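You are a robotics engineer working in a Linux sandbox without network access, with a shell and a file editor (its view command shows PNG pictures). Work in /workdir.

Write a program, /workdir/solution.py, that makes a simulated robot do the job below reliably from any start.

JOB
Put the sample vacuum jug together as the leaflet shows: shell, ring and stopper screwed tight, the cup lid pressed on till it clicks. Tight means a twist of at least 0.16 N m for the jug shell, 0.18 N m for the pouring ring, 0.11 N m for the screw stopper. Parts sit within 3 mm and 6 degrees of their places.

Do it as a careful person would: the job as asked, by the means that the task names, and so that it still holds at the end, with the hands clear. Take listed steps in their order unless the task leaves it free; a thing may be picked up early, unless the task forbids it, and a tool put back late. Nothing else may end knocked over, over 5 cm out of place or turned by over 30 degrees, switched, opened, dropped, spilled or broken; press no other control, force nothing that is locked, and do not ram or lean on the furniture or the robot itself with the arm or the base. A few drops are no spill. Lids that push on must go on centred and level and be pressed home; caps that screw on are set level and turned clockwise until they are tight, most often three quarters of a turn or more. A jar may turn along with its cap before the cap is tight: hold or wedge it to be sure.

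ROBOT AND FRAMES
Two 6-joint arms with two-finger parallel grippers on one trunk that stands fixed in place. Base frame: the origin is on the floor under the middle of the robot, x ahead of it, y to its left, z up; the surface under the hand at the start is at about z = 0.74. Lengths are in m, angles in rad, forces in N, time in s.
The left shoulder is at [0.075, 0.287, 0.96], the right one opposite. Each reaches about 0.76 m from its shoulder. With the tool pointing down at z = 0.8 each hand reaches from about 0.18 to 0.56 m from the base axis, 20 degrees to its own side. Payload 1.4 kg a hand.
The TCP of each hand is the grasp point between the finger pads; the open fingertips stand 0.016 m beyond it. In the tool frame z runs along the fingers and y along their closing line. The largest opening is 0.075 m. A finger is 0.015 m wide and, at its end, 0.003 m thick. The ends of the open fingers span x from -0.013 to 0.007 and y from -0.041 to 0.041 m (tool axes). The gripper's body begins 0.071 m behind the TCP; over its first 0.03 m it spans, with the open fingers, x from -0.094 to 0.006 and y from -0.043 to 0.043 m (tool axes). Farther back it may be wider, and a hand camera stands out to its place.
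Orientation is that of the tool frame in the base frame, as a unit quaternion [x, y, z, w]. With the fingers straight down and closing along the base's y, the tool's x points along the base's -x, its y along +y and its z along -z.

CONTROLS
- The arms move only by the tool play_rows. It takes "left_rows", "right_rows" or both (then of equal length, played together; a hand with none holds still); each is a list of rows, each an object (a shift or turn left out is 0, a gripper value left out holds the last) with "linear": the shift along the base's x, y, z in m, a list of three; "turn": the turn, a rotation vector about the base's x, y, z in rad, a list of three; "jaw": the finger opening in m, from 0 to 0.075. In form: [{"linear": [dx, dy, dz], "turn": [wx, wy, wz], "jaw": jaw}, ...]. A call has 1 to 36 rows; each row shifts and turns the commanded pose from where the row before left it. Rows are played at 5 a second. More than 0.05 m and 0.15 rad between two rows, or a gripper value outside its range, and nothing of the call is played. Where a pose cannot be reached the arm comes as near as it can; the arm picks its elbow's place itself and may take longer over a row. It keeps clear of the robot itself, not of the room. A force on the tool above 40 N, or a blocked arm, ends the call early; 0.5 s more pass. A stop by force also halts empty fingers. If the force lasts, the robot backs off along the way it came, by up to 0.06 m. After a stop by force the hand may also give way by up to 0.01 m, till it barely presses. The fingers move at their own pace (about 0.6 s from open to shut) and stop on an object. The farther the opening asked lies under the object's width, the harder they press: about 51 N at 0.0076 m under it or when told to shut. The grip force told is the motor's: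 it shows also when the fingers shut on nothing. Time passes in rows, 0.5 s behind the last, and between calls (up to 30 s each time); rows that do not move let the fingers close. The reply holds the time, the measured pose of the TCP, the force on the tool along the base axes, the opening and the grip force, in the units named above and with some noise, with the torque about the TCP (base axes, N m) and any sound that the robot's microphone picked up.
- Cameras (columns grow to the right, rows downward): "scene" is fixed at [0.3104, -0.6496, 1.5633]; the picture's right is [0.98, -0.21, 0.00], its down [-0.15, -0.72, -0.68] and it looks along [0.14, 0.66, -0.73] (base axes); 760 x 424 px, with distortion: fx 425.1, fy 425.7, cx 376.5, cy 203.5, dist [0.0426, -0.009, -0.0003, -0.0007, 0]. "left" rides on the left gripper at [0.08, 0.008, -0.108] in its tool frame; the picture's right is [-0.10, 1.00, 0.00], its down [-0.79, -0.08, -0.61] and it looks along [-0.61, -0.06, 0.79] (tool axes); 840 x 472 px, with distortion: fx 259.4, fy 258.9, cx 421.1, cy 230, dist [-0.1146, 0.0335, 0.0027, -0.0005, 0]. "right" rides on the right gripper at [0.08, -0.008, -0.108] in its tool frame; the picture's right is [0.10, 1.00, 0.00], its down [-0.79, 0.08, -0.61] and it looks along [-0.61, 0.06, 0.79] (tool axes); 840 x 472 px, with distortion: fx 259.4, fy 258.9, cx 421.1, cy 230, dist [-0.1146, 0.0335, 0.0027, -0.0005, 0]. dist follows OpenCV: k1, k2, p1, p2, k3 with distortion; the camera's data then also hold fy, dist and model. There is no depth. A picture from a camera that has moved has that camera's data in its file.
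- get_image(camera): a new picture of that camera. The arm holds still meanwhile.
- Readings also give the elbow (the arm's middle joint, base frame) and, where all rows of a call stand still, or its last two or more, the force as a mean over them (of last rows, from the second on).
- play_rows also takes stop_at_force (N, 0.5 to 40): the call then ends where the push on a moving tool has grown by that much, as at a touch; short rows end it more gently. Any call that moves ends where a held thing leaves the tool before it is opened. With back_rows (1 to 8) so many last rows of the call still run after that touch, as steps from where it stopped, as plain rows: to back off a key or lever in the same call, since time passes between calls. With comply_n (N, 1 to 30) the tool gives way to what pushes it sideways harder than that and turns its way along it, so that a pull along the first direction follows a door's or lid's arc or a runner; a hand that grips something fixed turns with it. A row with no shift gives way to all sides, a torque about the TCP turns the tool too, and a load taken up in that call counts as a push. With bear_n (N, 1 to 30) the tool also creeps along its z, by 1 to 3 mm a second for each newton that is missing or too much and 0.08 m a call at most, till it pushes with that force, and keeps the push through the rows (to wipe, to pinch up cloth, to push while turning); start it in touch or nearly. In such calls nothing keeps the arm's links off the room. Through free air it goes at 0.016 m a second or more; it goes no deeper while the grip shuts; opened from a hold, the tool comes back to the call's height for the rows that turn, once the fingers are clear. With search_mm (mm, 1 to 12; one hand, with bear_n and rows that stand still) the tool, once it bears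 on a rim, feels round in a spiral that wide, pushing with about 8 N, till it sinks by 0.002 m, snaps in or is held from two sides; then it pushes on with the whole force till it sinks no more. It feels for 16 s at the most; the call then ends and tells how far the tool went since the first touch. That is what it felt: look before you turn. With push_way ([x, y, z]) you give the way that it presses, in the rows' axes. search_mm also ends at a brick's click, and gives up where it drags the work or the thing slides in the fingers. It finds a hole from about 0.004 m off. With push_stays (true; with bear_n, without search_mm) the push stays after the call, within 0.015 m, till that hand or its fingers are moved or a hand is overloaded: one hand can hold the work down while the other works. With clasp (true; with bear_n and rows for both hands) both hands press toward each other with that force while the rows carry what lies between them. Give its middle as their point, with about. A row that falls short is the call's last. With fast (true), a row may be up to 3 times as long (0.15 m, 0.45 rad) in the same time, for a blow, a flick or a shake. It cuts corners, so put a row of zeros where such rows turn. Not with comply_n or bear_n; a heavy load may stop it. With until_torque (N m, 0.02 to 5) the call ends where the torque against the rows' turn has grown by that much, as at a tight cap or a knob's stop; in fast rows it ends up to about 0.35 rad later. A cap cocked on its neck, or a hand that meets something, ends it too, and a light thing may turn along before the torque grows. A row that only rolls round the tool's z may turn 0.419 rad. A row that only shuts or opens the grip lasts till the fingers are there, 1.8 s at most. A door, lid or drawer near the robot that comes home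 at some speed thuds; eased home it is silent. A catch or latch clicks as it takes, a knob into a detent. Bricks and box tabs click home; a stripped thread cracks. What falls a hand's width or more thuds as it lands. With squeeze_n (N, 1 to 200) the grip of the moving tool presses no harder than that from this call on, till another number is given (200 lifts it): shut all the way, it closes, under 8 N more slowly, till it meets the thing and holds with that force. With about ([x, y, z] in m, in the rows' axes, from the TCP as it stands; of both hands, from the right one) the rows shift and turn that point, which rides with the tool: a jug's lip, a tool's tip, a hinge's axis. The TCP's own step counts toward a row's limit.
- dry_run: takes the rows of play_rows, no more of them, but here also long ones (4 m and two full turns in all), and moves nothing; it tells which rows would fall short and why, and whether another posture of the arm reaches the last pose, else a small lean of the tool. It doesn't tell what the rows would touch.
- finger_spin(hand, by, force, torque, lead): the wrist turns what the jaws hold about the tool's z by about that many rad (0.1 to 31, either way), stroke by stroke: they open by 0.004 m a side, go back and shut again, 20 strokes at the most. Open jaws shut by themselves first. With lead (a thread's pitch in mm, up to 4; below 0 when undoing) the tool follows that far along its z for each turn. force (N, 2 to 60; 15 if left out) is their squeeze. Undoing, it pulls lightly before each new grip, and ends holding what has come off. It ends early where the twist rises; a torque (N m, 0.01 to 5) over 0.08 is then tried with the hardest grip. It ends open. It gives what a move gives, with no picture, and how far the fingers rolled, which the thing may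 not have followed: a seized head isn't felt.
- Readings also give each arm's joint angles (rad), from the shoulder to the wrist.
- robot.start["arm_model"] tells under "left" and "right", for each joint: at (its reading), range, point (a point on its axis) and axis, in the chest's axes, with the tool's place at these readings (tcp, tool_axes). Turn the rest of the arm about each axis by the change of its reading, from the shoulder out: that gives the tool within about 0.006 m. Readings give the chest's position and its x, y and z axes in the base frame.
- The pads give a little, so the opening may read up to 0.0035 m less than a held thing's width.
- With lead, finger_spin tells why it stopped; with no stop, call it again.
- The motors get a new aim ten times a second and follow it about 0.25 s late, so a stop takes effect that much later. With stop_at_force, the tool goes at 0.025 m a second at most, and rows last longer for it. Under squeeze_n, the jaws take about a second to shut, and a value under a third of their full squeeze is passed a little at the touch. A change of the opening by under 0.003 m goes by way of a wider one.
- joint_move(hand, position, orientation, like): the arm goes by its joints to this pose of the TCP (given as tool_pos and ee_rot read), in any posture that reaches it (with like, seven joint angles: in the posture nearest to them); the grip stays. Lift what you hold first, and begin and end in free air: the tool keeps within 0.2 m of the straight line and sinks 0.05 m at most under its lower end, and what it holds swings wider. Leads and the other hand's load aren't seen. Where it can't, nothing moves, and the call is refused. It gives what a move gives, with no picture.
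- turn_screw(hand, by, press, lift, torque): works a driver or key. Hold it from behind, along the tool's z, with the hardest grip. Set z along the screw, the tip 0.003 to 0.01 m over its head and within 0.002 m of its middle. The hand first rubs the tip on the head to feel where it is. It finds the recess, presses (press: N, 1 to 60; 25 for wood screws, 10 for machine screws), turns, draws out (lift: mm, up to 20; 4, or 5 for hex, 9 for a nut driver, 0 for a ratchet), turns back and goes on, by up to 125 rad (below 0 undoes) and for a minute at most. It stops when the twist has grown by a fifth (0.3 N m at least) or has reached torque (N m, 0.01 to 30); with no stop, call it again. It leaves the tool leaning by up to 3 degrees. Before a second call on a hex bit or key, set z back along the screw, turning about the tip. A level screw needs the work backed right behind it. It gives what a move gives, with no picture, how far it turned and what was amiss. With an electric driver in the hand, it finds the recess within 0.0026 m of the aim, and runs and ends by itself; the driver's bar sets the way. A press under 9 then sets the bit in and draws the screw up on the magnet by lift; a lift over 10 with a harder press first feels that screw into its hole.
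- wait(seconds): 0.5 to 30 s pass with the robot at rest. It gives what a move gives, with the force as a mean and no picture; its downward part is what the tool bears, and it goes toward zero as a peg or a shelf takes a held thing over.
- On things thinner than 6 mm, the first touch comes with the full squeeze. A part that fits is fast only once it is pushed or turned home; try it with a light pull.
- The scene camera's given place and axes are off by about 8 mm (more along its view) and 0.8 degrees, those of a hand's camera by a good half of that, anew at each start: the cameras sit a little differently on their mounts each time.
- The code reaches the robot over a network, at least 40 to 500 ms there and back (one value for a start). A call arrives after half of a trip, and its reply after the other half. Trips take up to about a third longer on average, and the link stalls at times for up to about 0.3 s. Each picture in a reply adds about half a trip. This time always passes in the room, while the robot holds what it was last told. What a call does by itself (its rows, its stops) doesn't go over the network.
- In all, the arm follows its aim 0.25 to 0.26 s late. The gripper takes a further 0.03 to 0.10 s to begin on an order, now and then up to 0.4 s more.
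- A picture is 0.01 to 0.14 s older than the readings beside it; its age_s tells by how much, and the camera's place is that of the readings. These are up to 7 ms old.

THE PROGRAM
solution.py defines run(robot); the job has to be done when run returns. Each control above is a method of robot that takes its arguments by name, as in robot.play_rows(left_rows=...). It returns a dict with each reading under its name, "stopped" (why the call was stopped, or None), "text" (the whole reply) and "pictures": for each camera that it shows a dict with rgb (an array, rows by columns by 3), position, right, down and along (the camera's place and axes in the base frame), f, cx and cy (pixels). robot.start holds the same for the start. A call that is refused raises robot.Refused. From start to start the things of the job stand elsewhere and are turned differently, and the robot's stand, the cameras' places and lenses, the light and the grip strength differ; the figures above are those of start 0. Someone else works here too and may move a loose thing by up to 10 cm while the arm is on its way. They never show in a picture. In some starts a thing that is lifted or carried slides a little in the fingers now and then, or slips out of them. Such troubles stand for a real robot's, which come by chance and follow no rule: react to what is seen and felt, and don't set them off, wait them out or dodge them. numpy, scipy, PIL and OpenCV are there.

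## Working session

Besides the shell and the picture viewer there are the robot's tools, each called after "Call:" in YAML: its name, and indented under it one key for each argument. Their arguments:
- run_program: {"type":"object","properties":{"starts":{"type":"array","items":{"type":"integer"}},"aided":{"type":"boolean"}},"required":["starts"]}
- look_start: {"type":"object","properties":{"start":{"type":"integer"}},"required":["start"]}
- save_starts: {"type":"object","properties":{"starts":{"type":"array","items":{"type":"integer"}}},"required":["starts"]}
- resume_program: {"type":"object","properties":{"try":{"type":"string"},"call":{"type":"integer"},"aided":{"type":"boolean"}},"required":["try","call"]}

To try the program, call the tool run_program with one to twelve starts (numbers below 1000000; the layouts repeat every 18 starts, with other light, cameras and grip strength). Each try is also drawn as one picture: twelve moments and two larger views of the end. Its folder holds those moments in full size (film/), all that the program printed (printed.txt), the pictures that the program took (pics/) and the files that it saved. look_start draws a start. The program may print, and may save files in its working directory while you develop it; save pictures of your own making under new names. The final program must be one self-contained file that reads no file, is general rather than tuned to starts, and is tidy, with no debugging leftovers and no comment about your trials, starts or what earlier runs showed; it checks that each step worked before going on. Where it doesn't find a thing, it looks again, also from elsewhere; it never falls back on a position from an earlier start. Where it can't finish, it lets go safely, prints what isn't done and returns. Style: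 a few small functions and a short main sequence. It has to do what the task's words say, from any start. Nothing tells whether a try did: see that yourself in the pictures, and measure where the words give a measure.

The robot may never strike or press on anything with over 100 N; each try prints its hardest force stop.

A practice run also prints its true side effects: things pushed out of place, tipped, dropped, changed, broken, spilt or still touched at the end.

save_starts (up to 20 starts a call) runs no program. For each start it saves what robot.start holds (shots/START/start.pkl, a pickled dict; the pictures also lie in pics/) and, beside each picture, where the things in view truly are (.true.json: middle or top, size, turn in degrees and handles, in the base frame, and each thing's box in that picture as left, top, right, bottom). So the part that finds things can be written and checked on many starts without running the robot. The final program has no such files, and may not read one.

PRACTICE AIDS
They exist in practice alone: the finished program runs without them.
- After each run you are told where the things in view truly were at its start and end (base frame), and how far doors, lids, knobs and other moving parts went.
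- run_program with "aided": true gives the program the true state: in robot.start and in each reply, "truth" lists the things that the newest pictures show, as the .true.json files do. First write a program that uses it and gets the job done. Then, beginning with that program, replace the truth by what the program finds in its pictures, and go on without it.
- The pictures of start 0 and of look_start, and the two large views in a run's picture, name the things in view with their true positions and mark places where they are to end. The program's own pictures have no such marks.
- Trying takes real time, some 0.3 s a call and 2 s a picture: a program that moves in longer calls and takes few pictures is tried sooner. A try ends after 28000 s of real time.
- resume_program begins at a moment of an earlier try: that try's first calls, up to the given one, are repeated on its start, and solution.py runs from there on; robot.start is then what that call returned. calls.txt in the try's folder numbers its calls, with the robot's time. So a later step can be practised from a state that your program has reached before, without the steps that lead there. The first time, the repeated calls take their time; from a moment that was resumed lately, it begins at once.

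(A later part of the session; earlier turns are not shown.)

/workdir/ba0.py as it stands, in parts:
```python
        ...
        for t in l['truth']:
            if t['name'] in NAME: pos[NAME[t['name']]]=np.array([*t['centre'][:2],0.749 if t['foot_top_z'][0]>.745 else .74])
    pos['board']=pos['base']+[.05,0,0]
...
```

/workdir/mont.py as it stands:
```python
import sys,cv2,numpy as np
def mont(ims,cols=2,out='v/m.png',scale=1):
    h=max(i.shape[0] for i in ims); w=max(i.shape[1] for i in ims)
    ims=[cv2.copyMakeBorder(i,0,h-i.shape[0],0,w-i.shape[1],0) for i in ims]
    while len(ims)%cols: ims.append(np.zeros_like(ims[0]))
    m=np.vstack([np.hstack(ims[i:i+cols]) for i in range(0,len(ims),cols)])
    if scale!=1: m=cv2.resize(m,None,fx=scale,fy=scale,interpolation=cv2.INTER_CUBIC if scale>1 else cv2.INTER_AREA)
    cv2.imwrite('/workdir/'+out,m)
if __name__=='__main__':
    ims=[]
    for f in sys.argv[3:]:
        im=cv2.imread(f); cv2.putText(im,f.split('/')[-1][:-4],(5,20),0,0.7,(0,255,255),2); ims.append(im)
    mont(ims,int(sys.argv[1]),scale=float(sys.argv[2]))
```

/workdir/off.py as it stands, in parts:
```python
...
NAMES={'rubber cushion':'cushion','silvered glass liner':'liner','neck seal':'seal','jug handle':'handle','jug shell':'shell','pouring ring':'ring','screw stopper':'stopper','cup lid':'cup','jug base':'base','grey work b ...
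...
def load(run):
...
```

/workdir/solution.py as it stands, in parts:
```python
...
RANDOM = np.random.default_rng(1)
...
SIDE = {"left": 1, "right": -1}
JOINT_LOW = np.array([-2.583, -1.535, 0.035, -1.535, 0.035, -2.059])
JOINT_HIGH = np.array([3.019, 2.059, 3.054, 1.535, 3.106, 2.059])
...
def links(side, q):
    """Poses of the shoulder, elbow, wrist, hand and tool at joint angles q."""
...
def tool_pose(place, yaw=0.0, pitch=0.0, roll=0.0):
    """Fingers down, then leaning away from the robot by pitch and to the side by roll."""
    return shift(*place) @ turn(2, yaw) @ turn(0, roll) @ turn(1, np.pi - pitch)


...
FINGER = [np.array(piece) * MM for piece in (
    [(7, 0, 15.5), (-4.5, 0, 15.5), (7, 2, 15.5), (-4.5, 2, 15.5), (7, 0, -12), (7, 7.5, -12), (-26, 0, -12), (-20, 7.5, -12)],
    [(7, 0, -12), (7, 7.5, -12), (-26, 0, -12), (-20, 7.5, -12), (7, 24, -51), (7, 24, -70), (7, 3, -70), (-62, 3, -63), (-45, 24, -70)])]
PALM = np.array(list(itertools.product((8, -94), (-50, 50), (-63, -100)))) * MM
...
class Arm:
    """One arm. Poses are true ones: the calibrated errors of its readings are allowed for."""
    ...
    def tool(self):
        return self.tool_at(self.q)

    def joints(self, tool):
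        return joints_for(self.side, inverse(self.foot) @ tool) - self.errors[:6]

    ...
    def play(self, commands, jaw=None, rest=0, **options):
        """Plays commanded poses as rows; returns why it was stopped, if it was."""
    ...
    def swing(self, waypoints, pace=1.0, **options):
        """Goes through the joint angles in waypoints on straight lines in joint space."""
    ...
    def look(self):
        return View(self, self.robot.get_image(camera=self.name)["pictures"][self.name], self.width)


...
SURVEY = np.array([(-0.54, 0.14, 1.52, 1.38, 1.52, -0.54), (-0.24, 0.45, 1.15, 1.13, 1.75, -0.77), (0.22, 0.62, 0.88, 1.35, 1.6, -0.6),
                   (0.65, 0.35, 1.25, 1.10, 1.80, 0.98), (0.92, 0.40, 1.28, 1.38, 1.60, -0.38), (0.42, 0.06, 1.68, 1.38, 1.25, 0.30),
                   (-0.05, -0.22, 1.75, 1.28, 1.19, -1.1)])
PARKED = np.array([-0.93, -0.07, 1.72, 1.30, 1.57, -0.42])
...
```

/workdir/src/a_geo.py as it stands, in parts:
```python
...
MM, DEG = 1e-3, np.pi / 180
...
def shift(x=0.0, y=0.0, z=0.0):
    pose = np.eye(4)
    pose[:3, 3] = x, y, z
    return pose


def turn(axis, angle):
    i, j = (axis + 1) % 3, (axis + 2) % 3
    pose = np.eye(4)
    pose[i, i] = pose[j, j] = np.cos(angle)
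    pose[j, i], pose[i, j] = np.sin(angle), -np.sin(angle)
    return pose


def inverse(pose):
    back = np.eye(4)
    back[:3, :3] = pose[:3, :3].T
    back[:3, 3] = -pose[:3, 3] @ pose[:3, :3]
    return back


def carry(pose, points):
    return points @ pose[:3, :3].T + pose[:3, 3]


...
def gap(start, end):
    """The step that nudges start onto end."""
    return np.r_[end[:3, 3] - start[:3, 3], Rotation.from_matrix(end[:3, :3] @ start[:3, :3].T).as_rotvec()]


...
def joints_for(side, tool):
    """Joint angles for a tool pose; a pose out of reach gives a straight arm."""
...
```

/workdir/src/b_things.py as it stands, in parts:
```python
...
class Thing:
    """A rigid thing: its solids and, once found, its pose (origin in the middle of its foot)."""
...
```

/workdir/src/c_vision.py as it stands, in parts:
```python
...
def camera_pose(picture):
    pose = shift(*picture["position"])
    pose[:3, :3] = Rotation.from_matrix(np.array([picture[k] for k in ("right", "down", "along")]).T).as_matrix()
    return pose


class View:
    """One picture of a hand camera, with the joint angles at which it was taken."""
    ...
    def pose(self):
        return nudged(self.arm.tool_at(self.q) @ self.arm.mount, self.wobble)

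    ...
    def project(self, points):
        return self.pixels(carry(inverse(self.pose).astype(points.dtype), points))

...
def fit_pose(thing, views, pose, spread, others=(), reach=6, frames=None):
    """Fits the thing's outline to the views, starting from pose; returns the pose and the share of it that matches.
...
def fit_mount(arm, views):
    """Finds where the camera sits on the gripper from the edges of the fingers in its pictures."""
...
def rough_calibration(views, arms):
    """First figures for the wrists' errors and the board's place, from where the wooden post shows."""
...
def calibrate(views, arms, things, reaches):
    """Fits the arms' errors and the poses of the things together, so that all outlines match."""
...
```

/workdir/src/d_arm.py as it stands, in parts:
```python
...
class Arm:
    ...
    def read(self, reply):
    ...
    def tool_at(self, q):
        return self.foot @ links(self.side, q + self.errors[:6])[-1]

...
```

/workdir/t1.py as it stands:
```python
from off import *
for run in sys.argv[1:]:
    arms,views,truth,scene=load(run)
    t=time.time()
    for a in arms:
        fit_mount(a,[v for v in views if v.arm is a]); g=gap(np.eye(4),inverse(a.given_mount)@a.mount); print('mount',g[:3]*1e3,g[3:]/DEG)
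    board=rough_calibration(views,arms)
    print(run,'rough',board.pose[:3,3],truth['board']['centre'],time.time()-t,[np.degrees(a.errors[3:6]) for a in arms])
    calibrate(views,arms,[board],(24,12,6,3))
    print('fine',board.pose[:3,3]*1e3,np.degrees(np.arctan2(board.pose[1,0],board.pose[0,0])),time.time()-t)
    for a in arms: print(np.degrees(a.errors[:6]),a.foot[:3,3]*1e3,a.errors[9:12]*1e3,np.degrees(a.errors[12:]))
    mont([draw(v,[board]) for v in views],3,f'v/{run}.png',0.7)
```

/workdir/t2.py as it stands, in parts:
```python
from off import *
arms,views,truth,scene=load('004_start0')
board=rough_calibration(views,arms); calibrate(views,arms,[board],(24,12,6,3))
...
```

```bash
cd /workdir && sed -n 1,60p ba4.py | cut -c1-220; python3 - <<'EOF'
import pickle
d=pickle.load(open('/workdir/runs/003_start0/ba4.pkl','rb'))
print(type(d), len(d))
for x in d[:3] if not isinstance(d,dict) else d.items(): print(type(x), (x.keys() if isinstance(x,dict) else (len(x), type(x[0]) if isinstance(x,list) else '')))
EOF
```

```text
from ba3 import *
import ba3,ef
def prep2(pic):
    if 'img' not in pic: pic['img']=cv2.GaussianBlur(((pic['rgb'].astype('f4')+4)/100)**GAM*100/GAM,(0,0),0.5)
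    return pic['img']
ef.prep=prep2
for GAM in (1.0,1.4):
    L,pos,masks,PR=pickle.load(open(sys.argv[1]+'/ba3.pkl','rb')); PROF.update(PR)
    PROF['cushion']=np.array([(8.3,0),(29,0),(29,11),(26,11),(26,8),(8.3,8)])/1e3
    PROF['base']=np.array([(0,0),(51,0),(51,8),(46.5,8),(46.5,19),(43.5,19),(43.5,2),(7,2),(7,8),(0,8)])/1e3
    PROF['liner']=np.array([(0,0),(25,0),(40,12),(40,100),(22,124),(17,124),(17,158),(15,158),(15,120),(0,120)])/1e3
    for l in L: l['pic'].update(f=259.4,fy=258.9,cx=421.1,cy=230.,dist=np.array([-0.1146,0.0335,0.0027,-0.0005,0]))
    pos0={k:v.copy() for k,v in pos.items() if k not in('post','wring')}
    ba(L,pos,masks,3,pos0,intr=True)
    for l in(L[1],L[28]): print({k:np.round(l['pic'][k],4).tolist() for k in('f','cx','cy','dist')})
    for k in PROF: print(k,(PROF[k]*1e3).round(1).tolist())
    if GAM==1: pickle.dump((L,pos,masks,PROF),open(sys.argv[1]+'/ba4.pkl','wb'))
<class 'tuple'> 4
<class 'list'> (52, <class 'dict'>)
<class 'dict'> dict_keys(['cushion', 'liner', 'seal', 'shell', 'ring', 'stopper', 'cup', 'base', 'board', 'post', 'wring'])
<class 'dict'> dict_keys(['left', 'right'])
```

```bash
cd /workdir && cat > t4.py <<'EOF'
from off import *
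L,pos,masks,PR=pickle.load(open('runs/003_start0/ba4.pkl','rb'))
print({k:type(v) for k,v in L[0].items()}); print(pos)
arms,views,truth,scene=load('004_start0')
for a in arms: fit_mount(a,[v for v in views if v.arm is a])
board=rough_calibration(views,arms); calibrate(views,arms,[board],(24,12,6,3))
import itertools
def report(tag):
  E={a.name:[] for a in arms}
  for l in L:
    a=arms[l['arm']=='right'] if 'arm' in l else arms[l['h']=='right']
    pic=dict(l['pic']); 
    q=joints_for(a.side,camera_pose(pic)@inverse(a.given_mount))
    T=np.eye(4); T[:3,3]=l['C']; T[:3,:3]=l['R']
    true=T@inverse(a.mount); g=gap(a.tool_at(q),true); E[a.name].append(np.r_[true[:3,3]*1e3,g[:3]*1e3,g[3:]/DEG])
  for n in E:
    e=np.array(E[n]); print(tag,n,'mean',e[:,3:].mean(0),'std',e[:,3:].std(0)); lo=e[:,2]<900; print('   low',lo.sum(),e[lo,3:].mean(0),e[lo,3:].std(0))
report('board')
things=[board]
for n in ('cushion','seal','shell','ring','stopper','cup','base'):
    t=truth[n]; th=Thing(n,shift(*t['centre'][:2],t['foot_top_z'][0])); th.pose,m=fit_pose(th,views,th.pose,(5e-3,5e-3,1e-5,1e-5,1e-5,1e-5)); things.append(th); print(n,m,(th.pose[:2,3]-t['centre'][:2])*1e3)
calibrate(views,arms,things,(6,3,3))
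for a in arms: print(np.degrees(a.errors[:6]),a.foot[:3,3]*1e3,a.errors[9:12]*1e3,np.degrees(a.errors[12:]))
report('all')
EOF
python3 t4.py
```

```text
{'tag': <class 'str'>, 'cam': <class 'str'>, 'pic': <class 'dict'>, 'truth': <class 'list'>, 'q': <class 'numpy.ndarray'>, 'prev': <class 'numpy.ndarray'>, 'read': <class 'dict'>, 'C': <class 'numpy.ndarray'>, 'R': <class 'numpy.ndarray'>, 'mt': <class 'tuple'>, 'qc': <class 'numpy.ndarray'>, 'g': <class 'numpy.ndarray'>, 'dir': <class 'numpy.ndarray'>, 'q_': <class 'numpy.float64'>}
{'cushion': array([0.316, 0.157, 0.74 ]), 'liner': array([0.602, 0.075, 0.749]), 'seal': array([ 0.351, -0.019,  0.74 ]), 'shell': array([0.532, 0.28 , 0.749]), 'ring': array([ 0.455, -0.227,  0.749]), 'stopper': array([ 0.581, -0.375,  0.749]), 'cup': array([ 0.296, -0.117,  0.74 ]), 'base': array([ 0.505, -0.08 ,  0.749]), 'board': array([ 0.555, -0.08 ,  0.749]), 'post': array([ 0.545, -0.27 ,  0.749]), 'wring': array([ 0.43 , -0.355,  0.749])}Traceback (most recent call last):
  File "/workdir/t4.py", line 18, in <module>
    report('board')
    ~~~~~~^^^^^^^^^
  File "/workdir/t4.py", line 11, in report
    a=arms[l['arm']=='right'] if 'arm' in l else arms[l['h']=='right']
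                                                      ~^^^^^
KeyError: 'h'
```

```bash
cd /workdir && sed -i "s/a=arms\[l\['arm'\]=='right'\] if 'arm' in l else arms\[l\['h'\]=='right'\]/a=arms[l['cam']=='right']/; s/^print({k:type.*//" t4.py && python3 t4.py
```

```text
board left mean [ 0.895  0.048 -3.137  0.295 -0.356 -0.18 ] std [0.782 1.135 0.765 0.151 0.103 0.141]
   low 6 [ 0.893  1.536 -3.807  0.345 -0.428 -0.208] [0.764 0.895 0.471 0.155 0.086 0.157]
board right mean [ 0.897 -0.674 -3.366 -0.001 -0.243 -0.047] std [1.053 1.536 0.763 0.111 0.152 0.122]
   low 6 [ 0.582 -2.92  -3.614  0.02  -0.289 -0.029] [1.26  0.902 0.928 0.11  0.182 0.168]
cushion 0.6025726 [-3.302 -0.58 ]
seal 0.69677216 [-2.401 -0.153]
shell 0.5825908 [-2.93  -0.218]
ring 0.63550544 [-2.253 -0.235]
stopper 0.6069043 [-1.753 -0.477]
cup 0.6892469 [-2.401 -0.348]
base 0.57323146 [-1.942 -0.282]
[ 0.759  0.143 -0.992  3.066  2.663 -1.587] [ 6.47  -3.875 -4.111] [ 0.222  0.16  -0.107] [ 0.081  0.015 -0.106]
[-0.033  0.129 -1.684  7.142 -0.361  3.075] [ 20.754  -4.259 -10.243] [ 0.228  0.042 -0.161] [ 0.222  0.074 -0.023]
all left mean [ 1.159 -0.636 -2.52   0.359 -0.267 -0.135] std [0.795 1.243 0.665 0.166 0.105 0.141]
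   low 6 [ 1.12   1.07  -2.95   0.444 -0.349 -0.166] [0.823 1.016 0.404 0.161 0.073 0.157]
all right mean [ 1.185  0.524 -2.606 -0.096 -0.151 -0.155] std [1.089 1.477 0.726 0.132 0.151 0.128]
   low 6 [ 1.056 -1.599 -2.91  -0.117 -0.201 -0.134] [1.241 0.864 0.96  0.101 0.199 0.176]
```

```bash
cd /workdir
cat > lay.py <<'EOF'
from off import *
import json
def layout(s):
    T={}
    for c in ('left','right','scene'):
        for t in json.load(open(f'/workdir/shots/{s}/pics/000_{c}.true.json'))['things']:
            if t['name'] in NAMES: T[NAMES[t['name']]]=t
    return T
if __name__=='__main__':
  for s in range(18):
    T=layout(s); o=f'{s:2d} '
    for n in ('base','cushion','liner','seal','shell','handle','ring','stopper','cup'):
        if n not in T: o+=f'{n[:3]} ?   '; continue
        x,y,_=T[n]['centre']; r=min(np.hypot(x-.06,y-.3),np.hypot(x-.06,y+.3))
        o+=f"{n[:3]}({x*100:.0f},{y*100:.0f})r{r*100:.0f}"+(f"t{T[n]['tilt']}" if T[n]['tilt'] else '')+(f"y{T[n]['yaw']:.0f}" if n=='handle' or T[n]['tilt']>45 else '')+' '
    print(o)
EOF
python3 lay.py
```

```text
 0 bas(50,-8)r50 cus(32,16)r29 lin(60,8)r59 sea(35,-2)r40 she(53,28)r47 han(68,-24)r62t92y129 rin(46,-23)r40 sto(58,-38)r53 cup(30,-12)r30 
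 1 bas(56,2)r57 cus(34,32)r28 lin(64,18)r59 sea(37,4)r40 she(55,43)r50 han(73,5)r72t90y-110 rin(36,-12)r34 sto(38,-22)r33 cup(40,-30)r34 
 2 bas(50,-8)r50 cus(47,9)r46 lin(58,17)r54 sea(28,-6)r33 she(40,38)r35t6 han(60,-31)r55t44y49 rin(37,-34)r31t10 sto(50,-20)r45 cup(55,-41)r51 
 3 bas(50,-3)r52 cus(37,21)r32t10 lin(54,32)r48 sea(55,15)r51 she(36,34)r31t7 han(52,-34)r47t44y-27 rin(63,-6)r62 sto(22,-27)r16 cup(30,-20)r26 
 4 bas(50,-8)r50 cus(58,4)r58 lin(63,-11)r60 sea(48,13)r45 she(36,29)r30t7 han(67,-30)r61t46y-153 rin(57,-44)r53 sto(34,-13)r33 cup(37,-48)r36t11 
 5 bas(50,22)r45 cus(46,32)r40 lin(57,40)r52 sea(40,5)r42 she(45,68)r55t8 han(68,8)r66t92y-130 rin(29,22)r25 sto(49,-1)r52 cup(51,-19)r47 
 6 bas(50,-8)r50 cus(40,-5)r42 lin(27,27)r21t91y-91 sea(39,-14)r37t21 she(53,33)r47 han(60,-42)r56t44y117 rin(32,-25)r26 sto(47,-34)r42 cup(45,-24)r40 
 7 bas(56,27)r50 cus(50,44)r47 lin(60,38)r55 sea(52,-10)r50 she(47,64)r53 han(63,-9)r61t44y77 rin(36,33)r30 sto(38,20)r34 cup(48,7)r48 
 8 bas(56,2)r57 cus(38,-3)r42 lin(52,19)r48 sea(50,-17)r45 she(47,47)r44t7 han(71,-20)r65t93y-63 rin(57,-34)r52 sto(39,-14)r36 cup(34,-30)r28 
 9 bas(56,17)r51 cus(53,30)r47 lin(32,35)r27 sea(32,8)r34 she(58,58)r59 han(57,-20)r52t44y67 rin(52,2)r54 sto(39,22)r34 cup(45,-18)r41 
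10 bas(50,-8)r50 cus(26,19)r22 lin(46,23)r40 sea(57,5)r57 she(40,38)r35t6 han(53,-42)r49t44y-17 rin(37,-14)r35t11 sto(64,-20)r59 cup(28,-36)r23 
11 bas(56,27)r50 cus(39,43)r35 lin(59,47)r55 sea(48,8)r48 she(57,61)r59 han(39,19)r35t145y142 rin(64,17)r59 sto(32,21)r28 cup(54,-14)r50 
12 bas(50,2)r53 cus(37,21)r32t10 lin(49,60)r52t91y2 sea(40,-3)r44 she(58,28)r52 han(64,-16)r59t90y72 rin(42,-25)r37 sto(46,-38)r40 cup(56,-31)r51 
13 bas(50,-8)r50 cus(55,22)r49 lin(57,8)r55 sea(33,-10)r33 she(41,34)r36t9 han(66,-21)r61t44y-126 rin(58,-43)r54 sto(46,-38)r41 cup(28,-18)r25 
14 bas(50,-3)r52 cus(46,8)r45 lin(55,12)r52 sea(34,-4)r38 she(53,34)r47 han(44,-36)r38t44y59 rin(64,-22)r59 sto(58,-37)r52 cup(24,-26)r18 
15 bas(50,-8)r50 cus(30,-2)r37 lin(58,4)r59 sea(46,3)r49 she(54,26)r48 han(53,-42)r48t44y24 rin(33,-37)r28 sto(29,-13)r29 cup(38,-46)r36t15 
16 bas(50,22)r45 cus(32,36)r26 lin(24,25)r19t91y-91 sea(51,-19)r46 she(56,41)r51 han(58,-3)r59t44y-155 rin(41,-10)r40 sto(43,-20)r38 cup(64,7)r62 
17 bas(50,2)r53 cus(39,1)r44t16 lin(40,24)r35 sea(44,14)r41 she(52,44)r48 han(62,-27)r56t44y-139 rin(27,-25)r22 sto(61,-5)r61 cup(47,-33)r41 
```

```bash
cd /workdir && cat runs/004_start0/calls.txt | head -8 | cut -c1-200 && cat > src/dev.py <<'EOF'
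import pickle,time,sys,os,traceback
np.set_printoptions(precision=3,suppress=True,linewidth=200)
OUT=None
REC=None
def log(*a):
    global OUT
    if OUT is None: OUT=open('out.txt','w')
    print(f'[{REC.n if REC else 0}]',*a,file=OUT,flush=True)
def _rec(): return REC
class Rec:
    """dev wrapper: records calls, keeps the newest truth"""
    def __init__(s,robot,n=0):
        global REC
        s.r=robot; s.start=robot.start; s.Refused=robot.Refused; s.log=[]; s.n=n; s.truth={}; REC=s; s.note(robot.start)
    def note(s,r):
        for t in r.get('truth') or []: s.truth[TRUE_NAMES.get(t['name'],t['name'])]=dict(t,call=s.n)
    def __reduce__(s): return (_rec,())
    def __getattr__(s,n):
        if n.startswith('__'): raise AttributeError(n)
        def f(**k):
            r=getattr(s.r,n)(**k); s.n+=1; s.log.append((n,k,r)); s.note(r); return r
        return f
    def save(s): pickle.dump((s.start,s.log),open('rec.pkl','wb'))
TRUE_NAMES={'rubber cushion':'cushion','silvered glass liner':'liner','neck seal':'seal','jug handle':'handle','jug shell':'shell','pouring ring':'ring','screw stopper':'stopper','cup lid':'cup','jug base':'base','grey work board':'board'}
class _P(pickle.Pickler):
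    def persistent_id(s,o):
        if isinstance(o,type) and o.__name__ in globals() and globals()[o.__name__] is o and o.__module__==Thing.__module__: return o.__name__
        if isinstance(o,Rec): return 'REC'
    def reducer_override(s,o):
        if type(o).__module__==Thing.__module__ and not isinstance(o,(type,Rec)) and hasattr(o,'__dict__') and not callable(o):
            return (object.__new__,(type(o),),o.__dict__)
        return NotImplemented
class _U(pickle.Unpickler):
    def persistent_load(s,n): return globals()[n]
def checkpoint(name,obj):
    _P(open(f'ck_{name}.pkl','wb')).dump((REC.n,REC.truth,obj)); log('checkpoint',name)
def restore(path):
    n,truth,obj=_U(open(path,'rb')).load()
    if REC is not None: REC.n=n; REC.truth=truth
    return obj
EOF
cat > build.sh <<'EOF'
#!/bin/bash
# usage: build.sh main.py
cd /workdir; cat src/[a-z]_*.py src/dev.py $1 > solution.py; python3 -m py_compile solution.py
EOF
chmod +x build.sh
cat > e4.py <<'EOF'
def run(robot):
    robot=Rec(robot)
    try: main(robot)
    except Exception: log(traceback.format_exc()); print('EXC')
    robot.save()
def main(robot):
    arms=[Arm(robot,n) for n in SIDE]; views=[]
    for a in arms: a.swing([PARKED])
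    for a in arms:
        for q in SURVEY:
            a.swing([q],rest=1); views.append(a.look())
        a.swing([PARKED])
    for a in arms: fit_mount(a,[v for v in views if v.arm is a])
    board=rough_calibration(views,arms); calibrate(views,arms,[board],(24,12,6,3))
    checkpoint('survey',(arms,views,board))
    L,R=arms
    # look at the left gripper
    L.swing([L.joints(tool_pose((0.36,0.10,0.99),yaw=-0.5,pitch=0.5))],rest=1)
    shots=[]
    R.swing([R.joints(tool_pose((0.36,-0.16,1.03),yaw=0.9,pitch=1.9,roll=0))],rest=1); shots.append((R.look(),L.tool,L.q)); log(R.tool,R.reply['stopped'])
    L.swing([L.q+np.array([0,0,0,0,0,1.3])],rest=1); shots.append((R.look(),L.tool,L.q))
    L.swing([L.q+np.array([0,0,0,0,0,-2.6])],rest=1); shots.append((R.look(),L.tool,L.q))
    checkpoint('shots',shots)
    R.swing([PARKED])
    # dead bands
    q0=L.joints(tool_pose((0.27,0.05,0.86),yaw=-0.8,pitch=0.26))
    L.swing([L.joints(tool_pose((0.27,0.05,0.98),yaw=-0.8,pitch=0.26)),q0],rest=1)
    for d in (0.3,0.6,1.0,1.5,1.2,0.9,0.6,0.3,0,-0.3,-0.6,-1.0,-1.5,-1.0,-0.5,0):
        q=q0+d*DEG; L.play([links(1,q)[-1]]); log('db',d,(L.q-q0)/DEG,L.force,L.reply['clock'])
    # dither
    for rep in range(3):
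        q=q0+RANDOM.normal(size=6)*3*DEG; L.swing([q]); log('plain',(L.q-q)/DEG)
        L.play([links(1,q+np.array([.6,.6,.6,1.5,1.5,1.5])*DEG*f)[-1] for f in (1,1,-.8,-.8,.6,.6,-.4,-.4,.2,.2,0)]); log('dither',(L.q-q)/DEG)
        c=q.copy()
        for i in range(4):
            c=c+(q-L.q); L.play([links(1,c)[-1]]); log('integ',(L.q-q)/DEG,gap(links(1,q)[-1],L.reading)[:3]*1e3)
    # touch the table
    L.swing([L.joints(tool_pose((0.27,0.05,0.80),yaw=-0.8,pitch=0))],jaw=0.02)
    for z in np.r_[0.78,0.77,np.arange(0.764,0.742,-0.002),0.735,0.725,0.715,0.73,0.75,0.76,0.77]:
        L.play([links(1,L.joints(tool_pose((0.27,0.05,z),yaw=-0.8,pitch=0)))[-1]],rest=0); log('touch',round(z,4),L.tool[:3,3]*1e3,L.force,L.moment,L.reply['stopped'])
    L.swing([L.joints(tool_pose((0.27,0.05,0.90),yaw=-0.8,pitch=0))])
EOF
./build.sh e4.py; python3 - <<'EOF'
import sys; sys.path.insert(0,'/workdir')
from off import *
for s,T in ((1,tool_pose((0.36,0.10,0.99),yaw=-0.5,pitch=0.5)),(-1,tool_pose((0.36,-0.16,1.03),yaw=0.9,pitch=1.9)),(1,tool_pose((0.27,0.05,0.86),yaw=-0.8,pitch=0.26))):
    q=joints_for(s,T); print(q,(q>JOINT_LOW).all(),(q<JOINT_HIGH).all(),np.abs(links(s,q)[-1]-T).max())
EOF
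```

```text
1 3.1 s play_rows
2 4.8 s play_rows
3 6.7 s play_rows
4 6.9 s get_image
5 8.9 s play_rows
6 9.1 s get_image
7 11.4 s play_rows
8 11.6 s get_image
[0.599 0.046 1.772 0.826 1.618 0.087] True True 1.1102230246251565e-16
[ 0.029  0.107  2.953 -1.977  0.761  0.367] False True 1.6653345369377348e-16
[0.872 0.236 2.04  0.606 1.589 0.07 ] True True 2.220446049250313e-16
```

```bash
cd /workdir && sed -i 's/tool_pose((0.36,-0.16,1.03),yaw=0.9,pitch=1.9,roll=0)/tool_pose((0.30,-0.05,1.16),yaw=0.95,pitch=1.2)/; s/tool_pose((0.36,0.10,0.99),yaw=-0.5,pitch=0.5)/tool_pose((0.42,0.13,0.99),yaw=-0.45,pitch=0.45)/' e4.py && ./build.sh e4.py && python3 - <<'EOF'
import sys; sys.path.insert(0,'/workdir')
from off import *
for s,T in ((1,tool_pose((0.42,0.13,0.99),yaw=-0.45,pitch=0.45)),(-1,tool_pose((0.30,-0.05,1.16),yaw=0.95,pitch=1.2))):
    q=joints_for(s,T); print(q,(q>JOINT_LOW).all(),(q<JOINT_HIGH).all(),np.abs(links(s,q)[-1]-T).max())
EOF
```

```text
[ 0.44   0.234  1.543  0.915  1.567 -0.009] True True 2.220446049250313e-16
[ 0.71  -0.447  1.89   0.508  1.348 -0.088] True True 1.1102230246251565e-16
```

Call:
run_program:
  starts: [20]
  aided: true

```text
start 20: the program ran to its end; ended at 127 s after 98 calls; force stops 0; side effects: none; picture: runs/005_start20/film.png
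truly, at the start (base frame, m): rubber cushion middle [0.472, 0.086, 0.755], turned -90.0 degrees; silvered glass liner middle [0.583, 0.174, 0.829], turned -35.0 degrees; neck seal middle [0.281, -0.058, 0.746], turned -73.0 degrees; jug handle middle [0.605, -0.312, 0.763], turned 49.0 degrees; jug shell middle [0.402, 0.377, 0.829], turned 15.0 degrees; pouring ring middle [0.371, -0.336, 0.76], turned 179.0 degrees; screw stopper middle [0.496, -0.203, 0.772], turned -178.0 degrees; cup lid middle [0.552, -0.414, 0.766], turned 1.0 degrees; tea towel middle [0.323, -0.597, 0.78], its own corners [[0.295, -0.564, 0.745], [0.418, -0.642, 0.745], [0.387, -0.558, 0.745], [0.222, -0.571, 0.745]], 17% lying open; blue towel tub middle [0.34, -0.615, 0.767], turned -90.0 degrees; jug base middle [0.505, -0.08, 0.76], turned -90.0 degrees; grey work board middle [0.555, -0.08, 0.8], turned -90.0 degrees
truly, at the end (base frame, m): rubber cushion middle [0.472, 0.086, 0.755], turned -90.0 degrees; silvered glass liner middle [0.583, 0.174, 0.829], turned -35.0 degrees; neck seal middle [0.281, -0.058, 0.746], turned -73.0 degrees; jug handle middle [0.605, -0.312, 0.763], turned 49.0 degrees; jug shell middle [0.402, 0.377, 0.829], turned 15.0 degrees; pouring ring middle [0.371, -0.336, 0.76], turned 179.0 degrees; screw stopper middle [0.496, -0.203, 0.772], turned -178.0 degrees; cup lid middle [0.552, -0.414, 0.766], turned 1.0 degrees; tea towel middle [0.323, -0.597, 0.78], its own corners [[0.295, -0.564, 0.745], [0.418, -0.642, 0.745], [0.387, -0.558, 0.745], [0.222, -0.571, 0.745]], 17% lying open; jug base middle [0.505, -0.08, 0.76], turned -90.0 degrees; blue towel tub middle [0.34, -0.615, 0.767], turned -90.0 degrees; grey work board middle [0.555, -0.08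, 0.8], turned -90.0 degrees
```

```bash
cd /workdir && cat runs/005_start20/out.txt | cut -c1-170; cat > t5.py <<'EOF'
from off import *
exec(open('src/dev.py').read())
shots=restore('runs/005_start20/ck_shots.pkl')
ims=[]
for v,T,q in shots:
    im=(255*np.clip(v.rgb*v.gain/255,0,1)**0.6).astype('uint8')[:,:,::-1]
    s=2.5;o=np.array([250,0]); im=cv2.warpAffine(im,np.array([[s,0,-o[0]*s],[0,s,-o[1]*s]],float),(int(340*s),int(330*s)),flags=cv2.INTER_CUBIC)
    for c,h in (((80,8,-108),21),):
        M=T@shift(.08,.008,-.108)@turn(1,-0.657)
        B=np.array(list(itertools.product((-21,21),(-21,21),(2,-23))))*MM
        U=(v.project(carry(M,B))-o)*s
        for i in range(8):
            for j in range(i):
                if bin(i^j).count('1')==1: cv2.line(im,tuple(U[i].round().astype(int)),tuple(U[j].round().astype(int)),(0,255,255),1)
    for z,r in ((-.1,.035),(-.166,.035),(-.2,.035)):
        a=np.linspace(0,6.28,40)
        for u in (v.project(carry(T,np.c_[-.044+r*np.cos(a),r*np.sin(a),z+0*a]))-o)*s: cv2.circle(im,tuple(u.round().astype(int)),1,(0,255,0),-1)
    for u in (v.project(carry(T,np.vstack([PALM]+[(p+(0,.0375,0))*(1,sd,1) for p in FINGER for sd in (1,-1)])))-o)*s: cv2.circle(im,tuple(u.round().astype(int)),2,(255,0,255),-1)
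    ims.append(im)
mont(ims,2)
EOF
python3 t5.py
```

```text
[32] checkpoint survey
[35] [[-0.213 -0.811  0.545  0.301]
 [-0.3    0.585  0.753 -0.05 ]
 [-0.93  -0.003 -0.369  1.161]
 [ 0.     0.     0.     1.   ]] None
[39] checkpoint shots
[42] db 0.3 [ 0.003  0.019  0.075  0.613 -0.063 -0.065] [-1.9  1.2  0. ] 74.3
[43] db 0.6 [0.377 0.302 0.031 0.832 0.502 0.482] [ 0.7  1.4 -0.1] 75.1
[44] db 1.0 [0.846 0.878 0.791 1.046 0.865 0.777] [-0.5  0.9  0.2] 75.9
[45] db 1.5 [1.344 1.061 1.41  1.389 1.318 1.161] [ 0.3 -0.1  0.3] 76.7
[46] db 1.2 [1.157 1.031 1.222 1.495 1.271 0.972] [-0.2  0.  -0.5] 77.5
[47] db 0.9 [0.809 0.884 1.23  1.114 0.855 0.741] [-0.4 -0.4  0. ] 78.2
[48] db 0.6 [0.852 0.81  0.556 0.942 0.893 0.557] [ 0.3  1.3 -1.1] 79.0
[49] db 0.3 [0.637 0.503 0.105 0.845 0.626 0.454] [ 1.  -0.8  0.1] 79.8
[50] db 0 [-0.022  0.308 -0.32   0.608  0.135 -0.094] [ 1.5 -1.2  0. ] 80.6
[51] db -0.3 [-0.078 -0.034 -0.29   0.117  0.061 -0.262] [0.6 0.5 0.1] 81.4
[52] db -0.6 [-0.668 -0.345 -0.673 -0.164 -0.46  -0.565] [-0.5  1.3 -0.2] 82.2
[53] db -1.0 [-1.086 -0.609 -1.032 -0.288 -0.867 -0.982] [0.3 0.1 0.1] 83.0
[54] db -1.5 [-1.644 -1.219 -1.375 -1.108 -1.528 -1.717] [-0.1 -0.3  0.4] 83.8
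[55] db -1.0 [-1.285 -1.227 -0.92  -1.041 -1.429 -1.469] [-0.2 -1.   0.6] 84.6
[56] db -0.5 [-0.737 -1.167 -0.304 -0.687 -0.77  -0.744] [ 0.4 -0.8  0.4] 85.4
[57] db 0 [-0.214 -0.511 -0.033 -0.011 -0.307 -0.394] [ 0.5 -0.3  0.1] 86.2
[58] plain [ 0.239 -0.106 -0.289  0.099 -0.167 -0.197]
[59] dither [-0.082 -0.068 -0.093  0.148 -0.057 -0.23 ]
[60] integ [-0.135 -0.002 -0.094  0.032 -0.049 -0.169] [0.778 0.063 0.332]
[61] integ [-0.05   0.097 -0.094  0.16  -0.053 -0.199] [-0.022  0.363 -0.068]
[62] integ [-0.02  -0.054  0.126  0.092  0.065  0.117] [-0.622  0.963 -0.168]
[63] integ [ 0.084 -0.082  0.224 -0.269 -0.058  0.165] [-0.622 -0.337 -0.468]
[64] plain [-0.644  0.655 -0.259  0.041 -0.018 -0.428]
[65] dither [-0.147 -0.042  0.039  0.161  0.01  -0.106]
[66] integ [ 0.114 -0.063 -0.105  0.266  0.06   0.041] [-0.615 -0.025  0.674]
[67] integ [ 0.061 -0.234  0.136 -0.266  0.044 -0.067] [ 0.285 -0.625  0.774]
[68] integ [-0.016  0.022 -0.036  0.165  0.039 -0.086] [-0.115  0.575 -0.026]
[69] integ [-0.03   0.133 -0.154  0.227  0.035 -0.042] [ 0.085  0.375 -0.126]
[70] plain [ 0.046 -0.171  0.181 -0.202  0.125 -0.237]
[71] dither [-0.18   0.063 -0.248  0.51  -0.275 -0.234]
[72] integ [ 0.119  0.071 -0.113 -0.095  0.089 -0.167] [ 0.426 -0.919  0.158]
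[73] integ [ 0.083 -0.066  0.094 -0.278  0.079  0.085] [ 0.226 -0.719  0.058]
[74] integ [ 0.124 -0.134  0.448 -0.51   0.091  0.124] [-0.674 -0.019 -1.042]
[75] integ [-0.181  0.157 -0.377  0.825 -0.013 -0.01 ] [-0.174  1.681  0.458]
[77] touch 0.78 [269.574  48.574 782.333] [-0.8  1.   0.7] [ 0.   -0.02 -0.04] None
[78] touch 0.77 [270.773  48.74  771.655] [ 0.3  0.7 -0.4] [0.   0.04 0.01] None
[79] touch 0.764 [270.981  48.337 766.136] [0.  0.4 0.1] [-0.01  0.04  0.03] None
[80] touch 0.762 [270.583  48.644 764.225] [-0.6 -0.3  0.6] [0.02 0.   0.  ] None
[81] touch 0.76 [270.487  48.545 762.012] [ 0.2 -0.9 -0.6] [ 0.02 -0.01  0.  ] None
[82] touch 0.758 [270.486  48.643 760.38 ] [0.7 0.  0. ] [0.   0.02 0.  ] None
[83] touch 0.756 [270.887  48.243 759.084] [-0.6 -0.2  2.1] [-0.03  0.02  0.  ] None
[84] touch 0.754 [271.086  48.044 759.184] [ 0.3 -0.8  2.7] [-0.02  0.04  0.02] None
[85] touch 0.752 [270.89   48.138 758.706] [-0.1  0.9  5.5] [0.02 0.07 0.  ] None
[86] touch 0.75 [270.89   48.138 758.706] [0.2 0.8 5. ] [0.   0.05 0.  ] None
[87] touch 0.748 [270.89   48.138 758.606] [-0.6 -0.5  7.1] [-0.03  0.06  0.01] None
[88] touch 0.746 [270.496  48.24  758.405] [ 0.3 -0.6  6.9] [0.   0.08 0.03] None
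[89] touch 0.744 [270.495  48.242 758.18 ] [-0.8 -0.4  8.8] [-0.03  0.09  0.02] None
[90] touch 0.742 [270.495  48.241 758.092] [0.4 0.7 9.6] [-0.01  0.09 -0.03] None
[91] touch 0.735 [270.581  48.525 757.577] [-0.9  0.3 14.3] [-0.06  0.16  0.01] None
[92] touch 0.725 [270.679  48.204 756.53 ] [-1.6  1.6 20.3] [-0.1   0.23 -0.01] None
[93] touch 0.715 [270.673  48.093 756.063] [-1.7  1.9 25.6] [-0.1   0.11  0.07] None
[94] touch 0.73 [270.571  48.197 757.358] [-0.8 -0.2 16.7] [-0.08  0.   -0.05] None
[95] touch 0.75 [271.063  48.097 758.653] [ 1.  -1.1  5.6] [-0.02  0.    0.01] None
[96] touch 0.76 [269.868  49.193 759.37 ] [ 0.6 -0.7  0. ] [ 0.01 -0.02  0.01] None
[97] touch 0.77 [269.462  49.215 768.75 ] [ 0.5  0.  -0.3] [-0.06 -0.03  0.02] None
```

View /workdir/v/m.png

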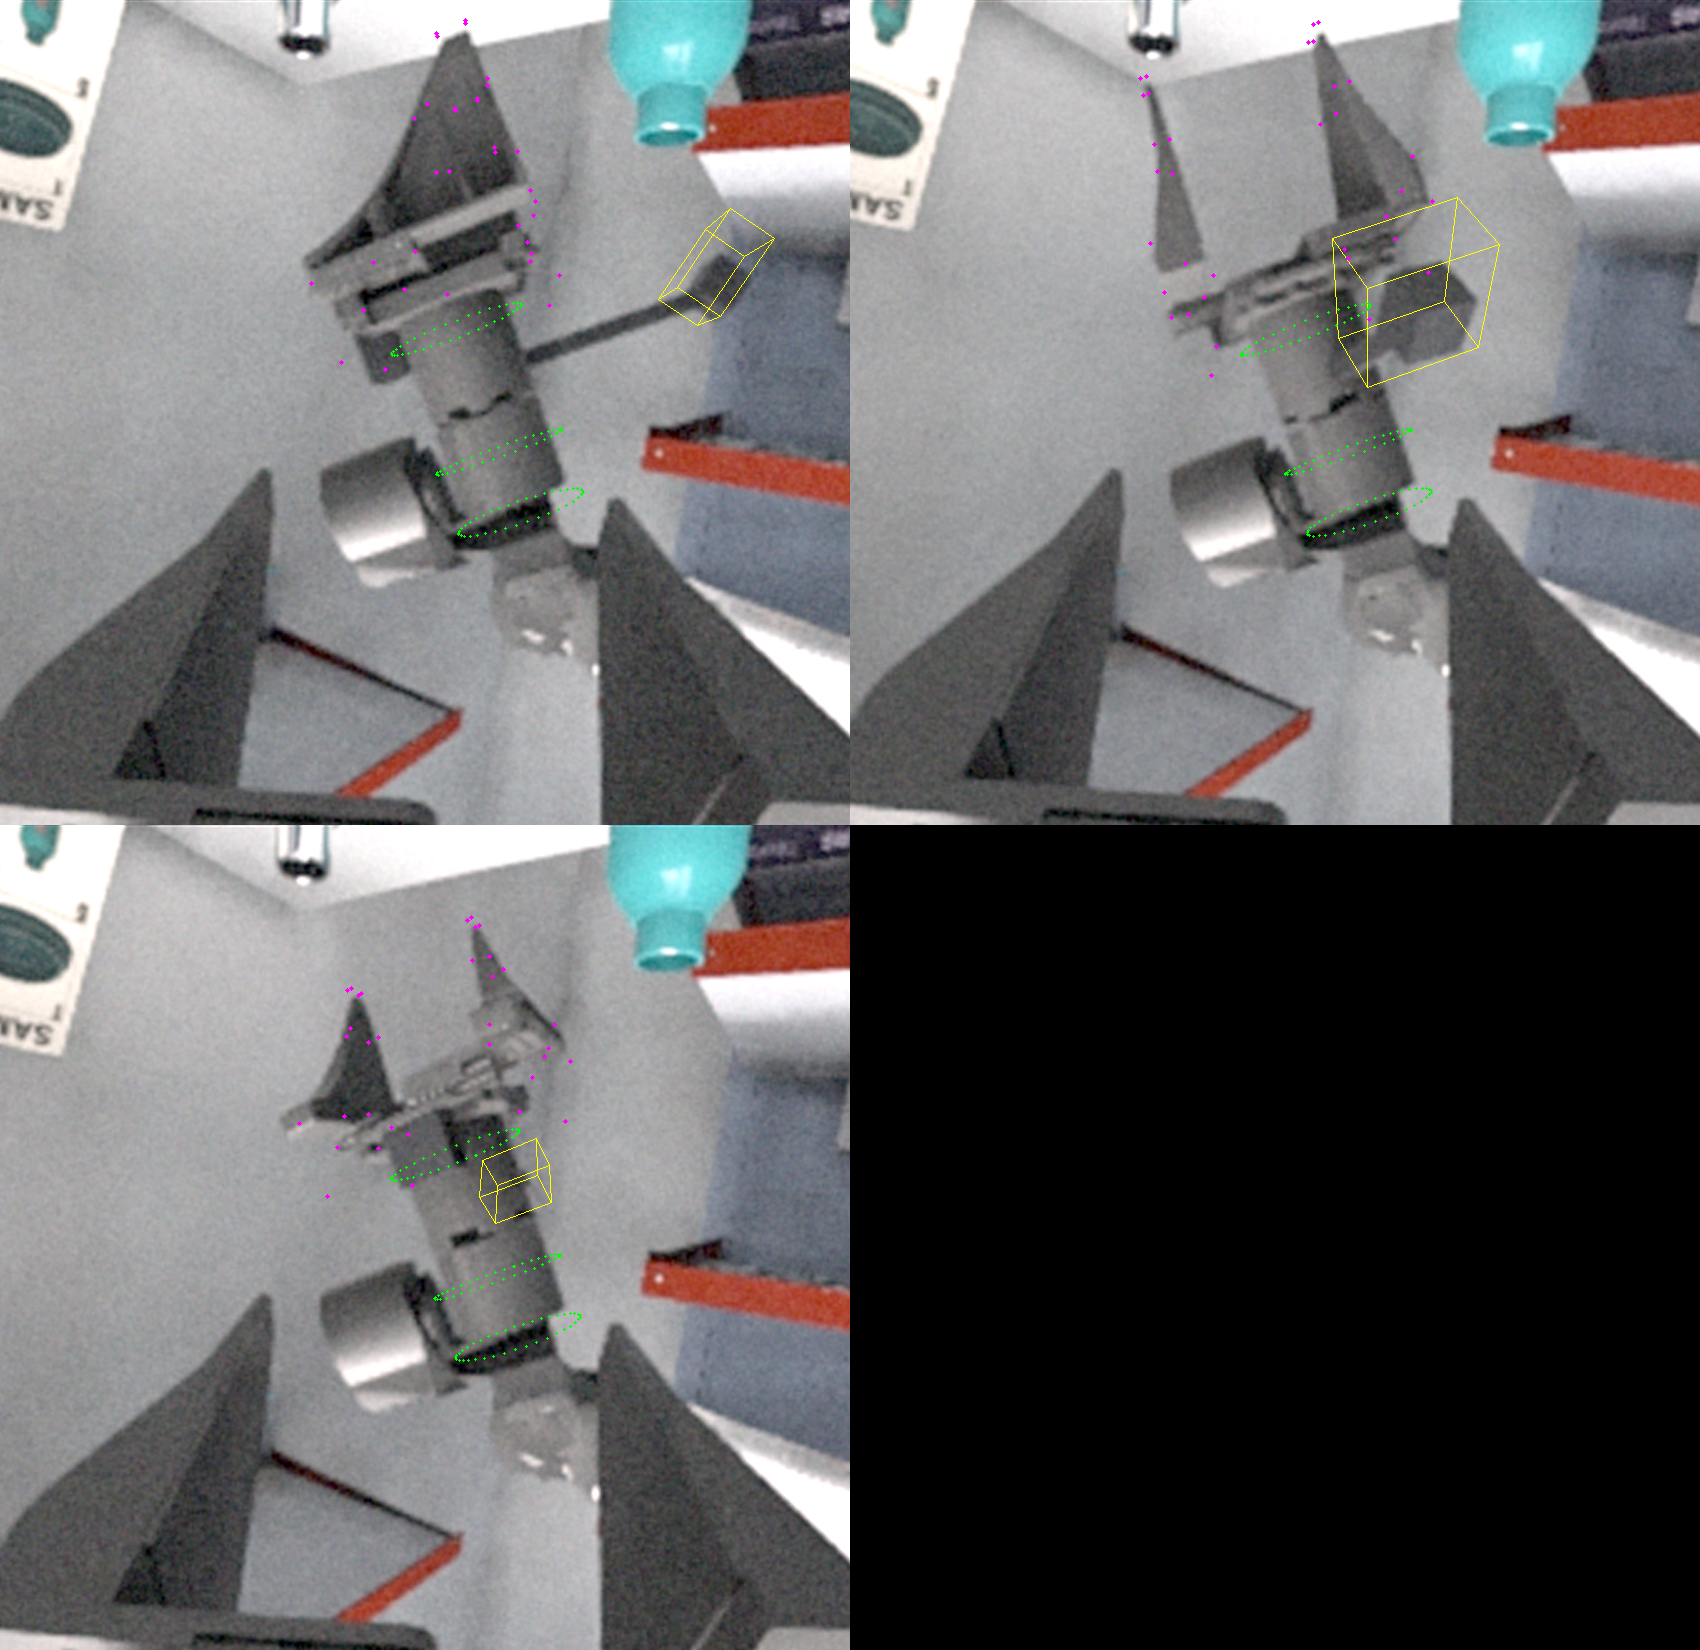

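```bash
cd /workdir && cat > t4.py <<'EOF'
from off import *
L,pos,masks,PR=pickle.load(open('runs/003_start0/ba4.pkl','rb'))
print({k:(PR[k]*1e3).round(1).tolist() for k in ('post','wring')})
arms,views,truth,scene=load('004_start0')
for a in arms: fit_mount(a,[v for v in views if v.arm is a])
board=rough_calibration(views,arms); calibrate(views,arms,[board],(24,12,6,3))
V2=[]
for l in L:
    a=arms[l['cam']=='right']; pic=dict(l['pic']); pic.update(f=259.4,fy=258.9,cx=421.1,cy=230.,dist=np.array([-0.1146,0.0335,0.0027,-0.0005,0]))
    V2.append(View(a,pic,l['read'][a.name+'_width']))
def report(tag):
  E={a.name:[] for a in arms}
  for l,v in zip(L,V2):
    a=v.arm
    T=np.eye(4); T[:3,3]=l['C']; T[:3,:3]=l['R']
    true=T@inverse(a.mount); g=gap(a.tool_at(v.q),true); E[a.name].append(np.r_[true[:3,3]*1e3,g[:3]*1e3,g[3:]/DEG])
  for n in E:
    e=np.array(E[n]); lo=e[:,2]<900; print(tag,n,'mean',e[:,3:].mean(0),'std',e[:,3:].std(0),'low',e[lo,3:6].mean(0))
  for a in arms: print('     ',np.degrees(a.errors[:6]),a.errors[6:9]*1e3,a.errors[9:12]*1e3,np.degrees(a.errors[12:]))
  print('     ',board.pose[:3,3]*1e3)
report('board')
calibrate(views,arms,[board],(3,3,3,3)); report('more')
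calibrate(V2,arms,[board],(8,4,3,3)); report('ref views')
things=[board]
for n in ('cushion','seal','shell','ring','stopper','cup','base'):
    t=truth[n]; th=Thing(n,shift(*t['centre'][:2],t['foot_top_z'][0])); th.pose,m=fit_pose(th,V2,th.pose,(5e-3,5e-3,1e-5,1e-5,1e-5,1e-5)); things.append(th); print(n,m,(th.pose[:2,3]-t['centre'][:2])*1e3)
calibrate(V2,arms,things,(6,3,3))
report('ref all')
for th in things[1:]:
    p,m=fit_pose(th,V2,th.pose,(5e-3,5e-3,5e-3,1e-5,1e-5,1e-5),things); print(th.name,m,(p[:3,3]-[*truth[th.name]['centre'][:2],truth[th.name]['foot_top_z'][0]])*1e3)
p,m=fit_pose(board,V2,board.pose,(5e-3,5e-3,5e-3,1e-5,1e-5,1e-5),things); print(p[:3,3],m)
EOF
python3 t4.py
```

```text
{'post': [[0.0, 0.0], [50.2, 0.0], [50.2, 20.8], [30.7, 20.8], [30.7, 93.4], [25.3, 93.4], [25.3, 109.5], [0.0, 109.5]], 'wring': [[14.0, 0.0], [19.9, 0.0], [19.9, 11.1], [14.0, 11.1]]}
board left mean [ 0.895  0.048 -3.137  0.295 -0.356 -0.18 ] std [0.782 1.135 0.765 0.151 0.103 0.141] low [ 0.893  1.536 -3.807]
board right mean [ 0.897 -0.674 -3.366 -0.001 -0.243 -0.047] std [1.053 1.536 0.763 0.111 0.152 0.122] low [ 0.582 -2.92  -3.614]
      [ 0.775  0.029 -0.77   3.07   2.672 -1.548] [-0.776 -0.119  2.053] [ 0.191  0.173 -0.114] [ 0.062  0.023 -0.124]
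      [-0.127  0.216 -1.823  7.274 -0.374  3.086] [0.776 0.119 2.094] [ 0.115  0.065 -0.153] [ 0.289  0.15  -0.031]
      [552.564 -80.182 749.   ]
more left mean [ 0.907  0.045 -3.135  0.297 -0.353 -0.176] std [0.782 1.134 0.765 0.152 0.103 0.141] low [ 0.908  1.532 -3.804]
more right mean [ 0.904 -0.668 -3.365  0.001 -0.243 -0.045] std [1.056 1.54  0.762 0.111 0.152 0.121] low [ 0.576 -2.921 -3.614]
      [ 0.777  0.028 -0.77   3.068  2.671 -1.55 ] [-0.778 -0.113  2.047] [ 0.193  0.174 -0.114] [ 0.061  0.022 -0.125]
      [-0.128  0.214 -1.829  7.282 -0.372  3.087] [0.778 0.114 2.092] [ 0.112  0.065 -0.153] [ 0.288  0.152 -0.031]
      [552.55  -80.198 749.   ]
ref views left mean [-1.144 -0.254 -2.179  0.086 -0.223 -0.222] std [0.839 0.895 0.722 0.149 0.104 0.123] low [-0.297  0.687 -2.676]
ref views right mean [-1.749  0.621 -2.31  -0.033 -0.173 -0.302] std [1.073 0.732 0.746 0.129 0.155 0.127] low [-0.2    0.294 -3.119]
      [ 0.732  0.125  0.074  2.018  2.987 -1.416] [-0.604  0.872  0.754] [ 0.221 -0.101 -0.507] [0.195 0.136 0.092]
      [ 0.029 -0.091  0.266  5.459 -0.419  3.238] [ 0.604 -0.872  1.409] [ 0.089  0.38  -0.346] [ 0.324  0.081 -0.28 ]
      [556.166 -79.743 749.   ]
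cushion 0.58641315 [0.001 0.091]
seal 0.7251488 [ 1.066 -0.617]
shell 0.59887904 [0.066 0.82 ]
ring 0.6179955 [ 2.01  -0.238]
stopper 0.5884286 [2.819 0.103]
cup 0.77302575 [ 1.491 -1.19 ]
base 0.54623127 [1.832 0.177]
ref all left mean [-1.195 -0.941 -2.331  0.106 -0.231 -0.15 ] std [0.813 0.761 0.759 0.146 0.104 0.123] low [-0.296 -0.24  -2.907]
ref all right mean [-1.545  1.255 -2.131 -0.07  -0.147 -0.261] std [0.943 0.732 0.771 0.13  0.149 0.125] low [-0.286  0.751 -2.979]
      [ 0.791  0.039  0.27   1.912  2.938 -1.462] [-0.652  1.45   0.754] [ 0.002 -0.04  -0.685] [0.163 0.137 0.05 ]
      [ 0.029 -0.183  0.175  5.583 -0.39   3.253] [ 0.654 -1.449  1.094] [ 0.044  0.337 -0.415] [ 0.273  0.1   -0.251]
      [556.119 -80.092 749.   ]
cushion 0.6606578 [ 0.098  0.387 -0.313]
seal 0.82940394 [ 1.035 -0.57   0.013]
shell 0.6767904 [ 0.497  0.938 -0.276]
ring 0.6339817 [ 1.786 -0.563 -0.041]
stopper 0.80839 [ 2.418 -0.168  0.05 ]
cup 0.8805254 [ 1.362 -1.318  0.231]
base 0.5697441 [ 1.711 -0.05   0.074]
[ 0.556 -0.08   0.749] 0.8683337
```

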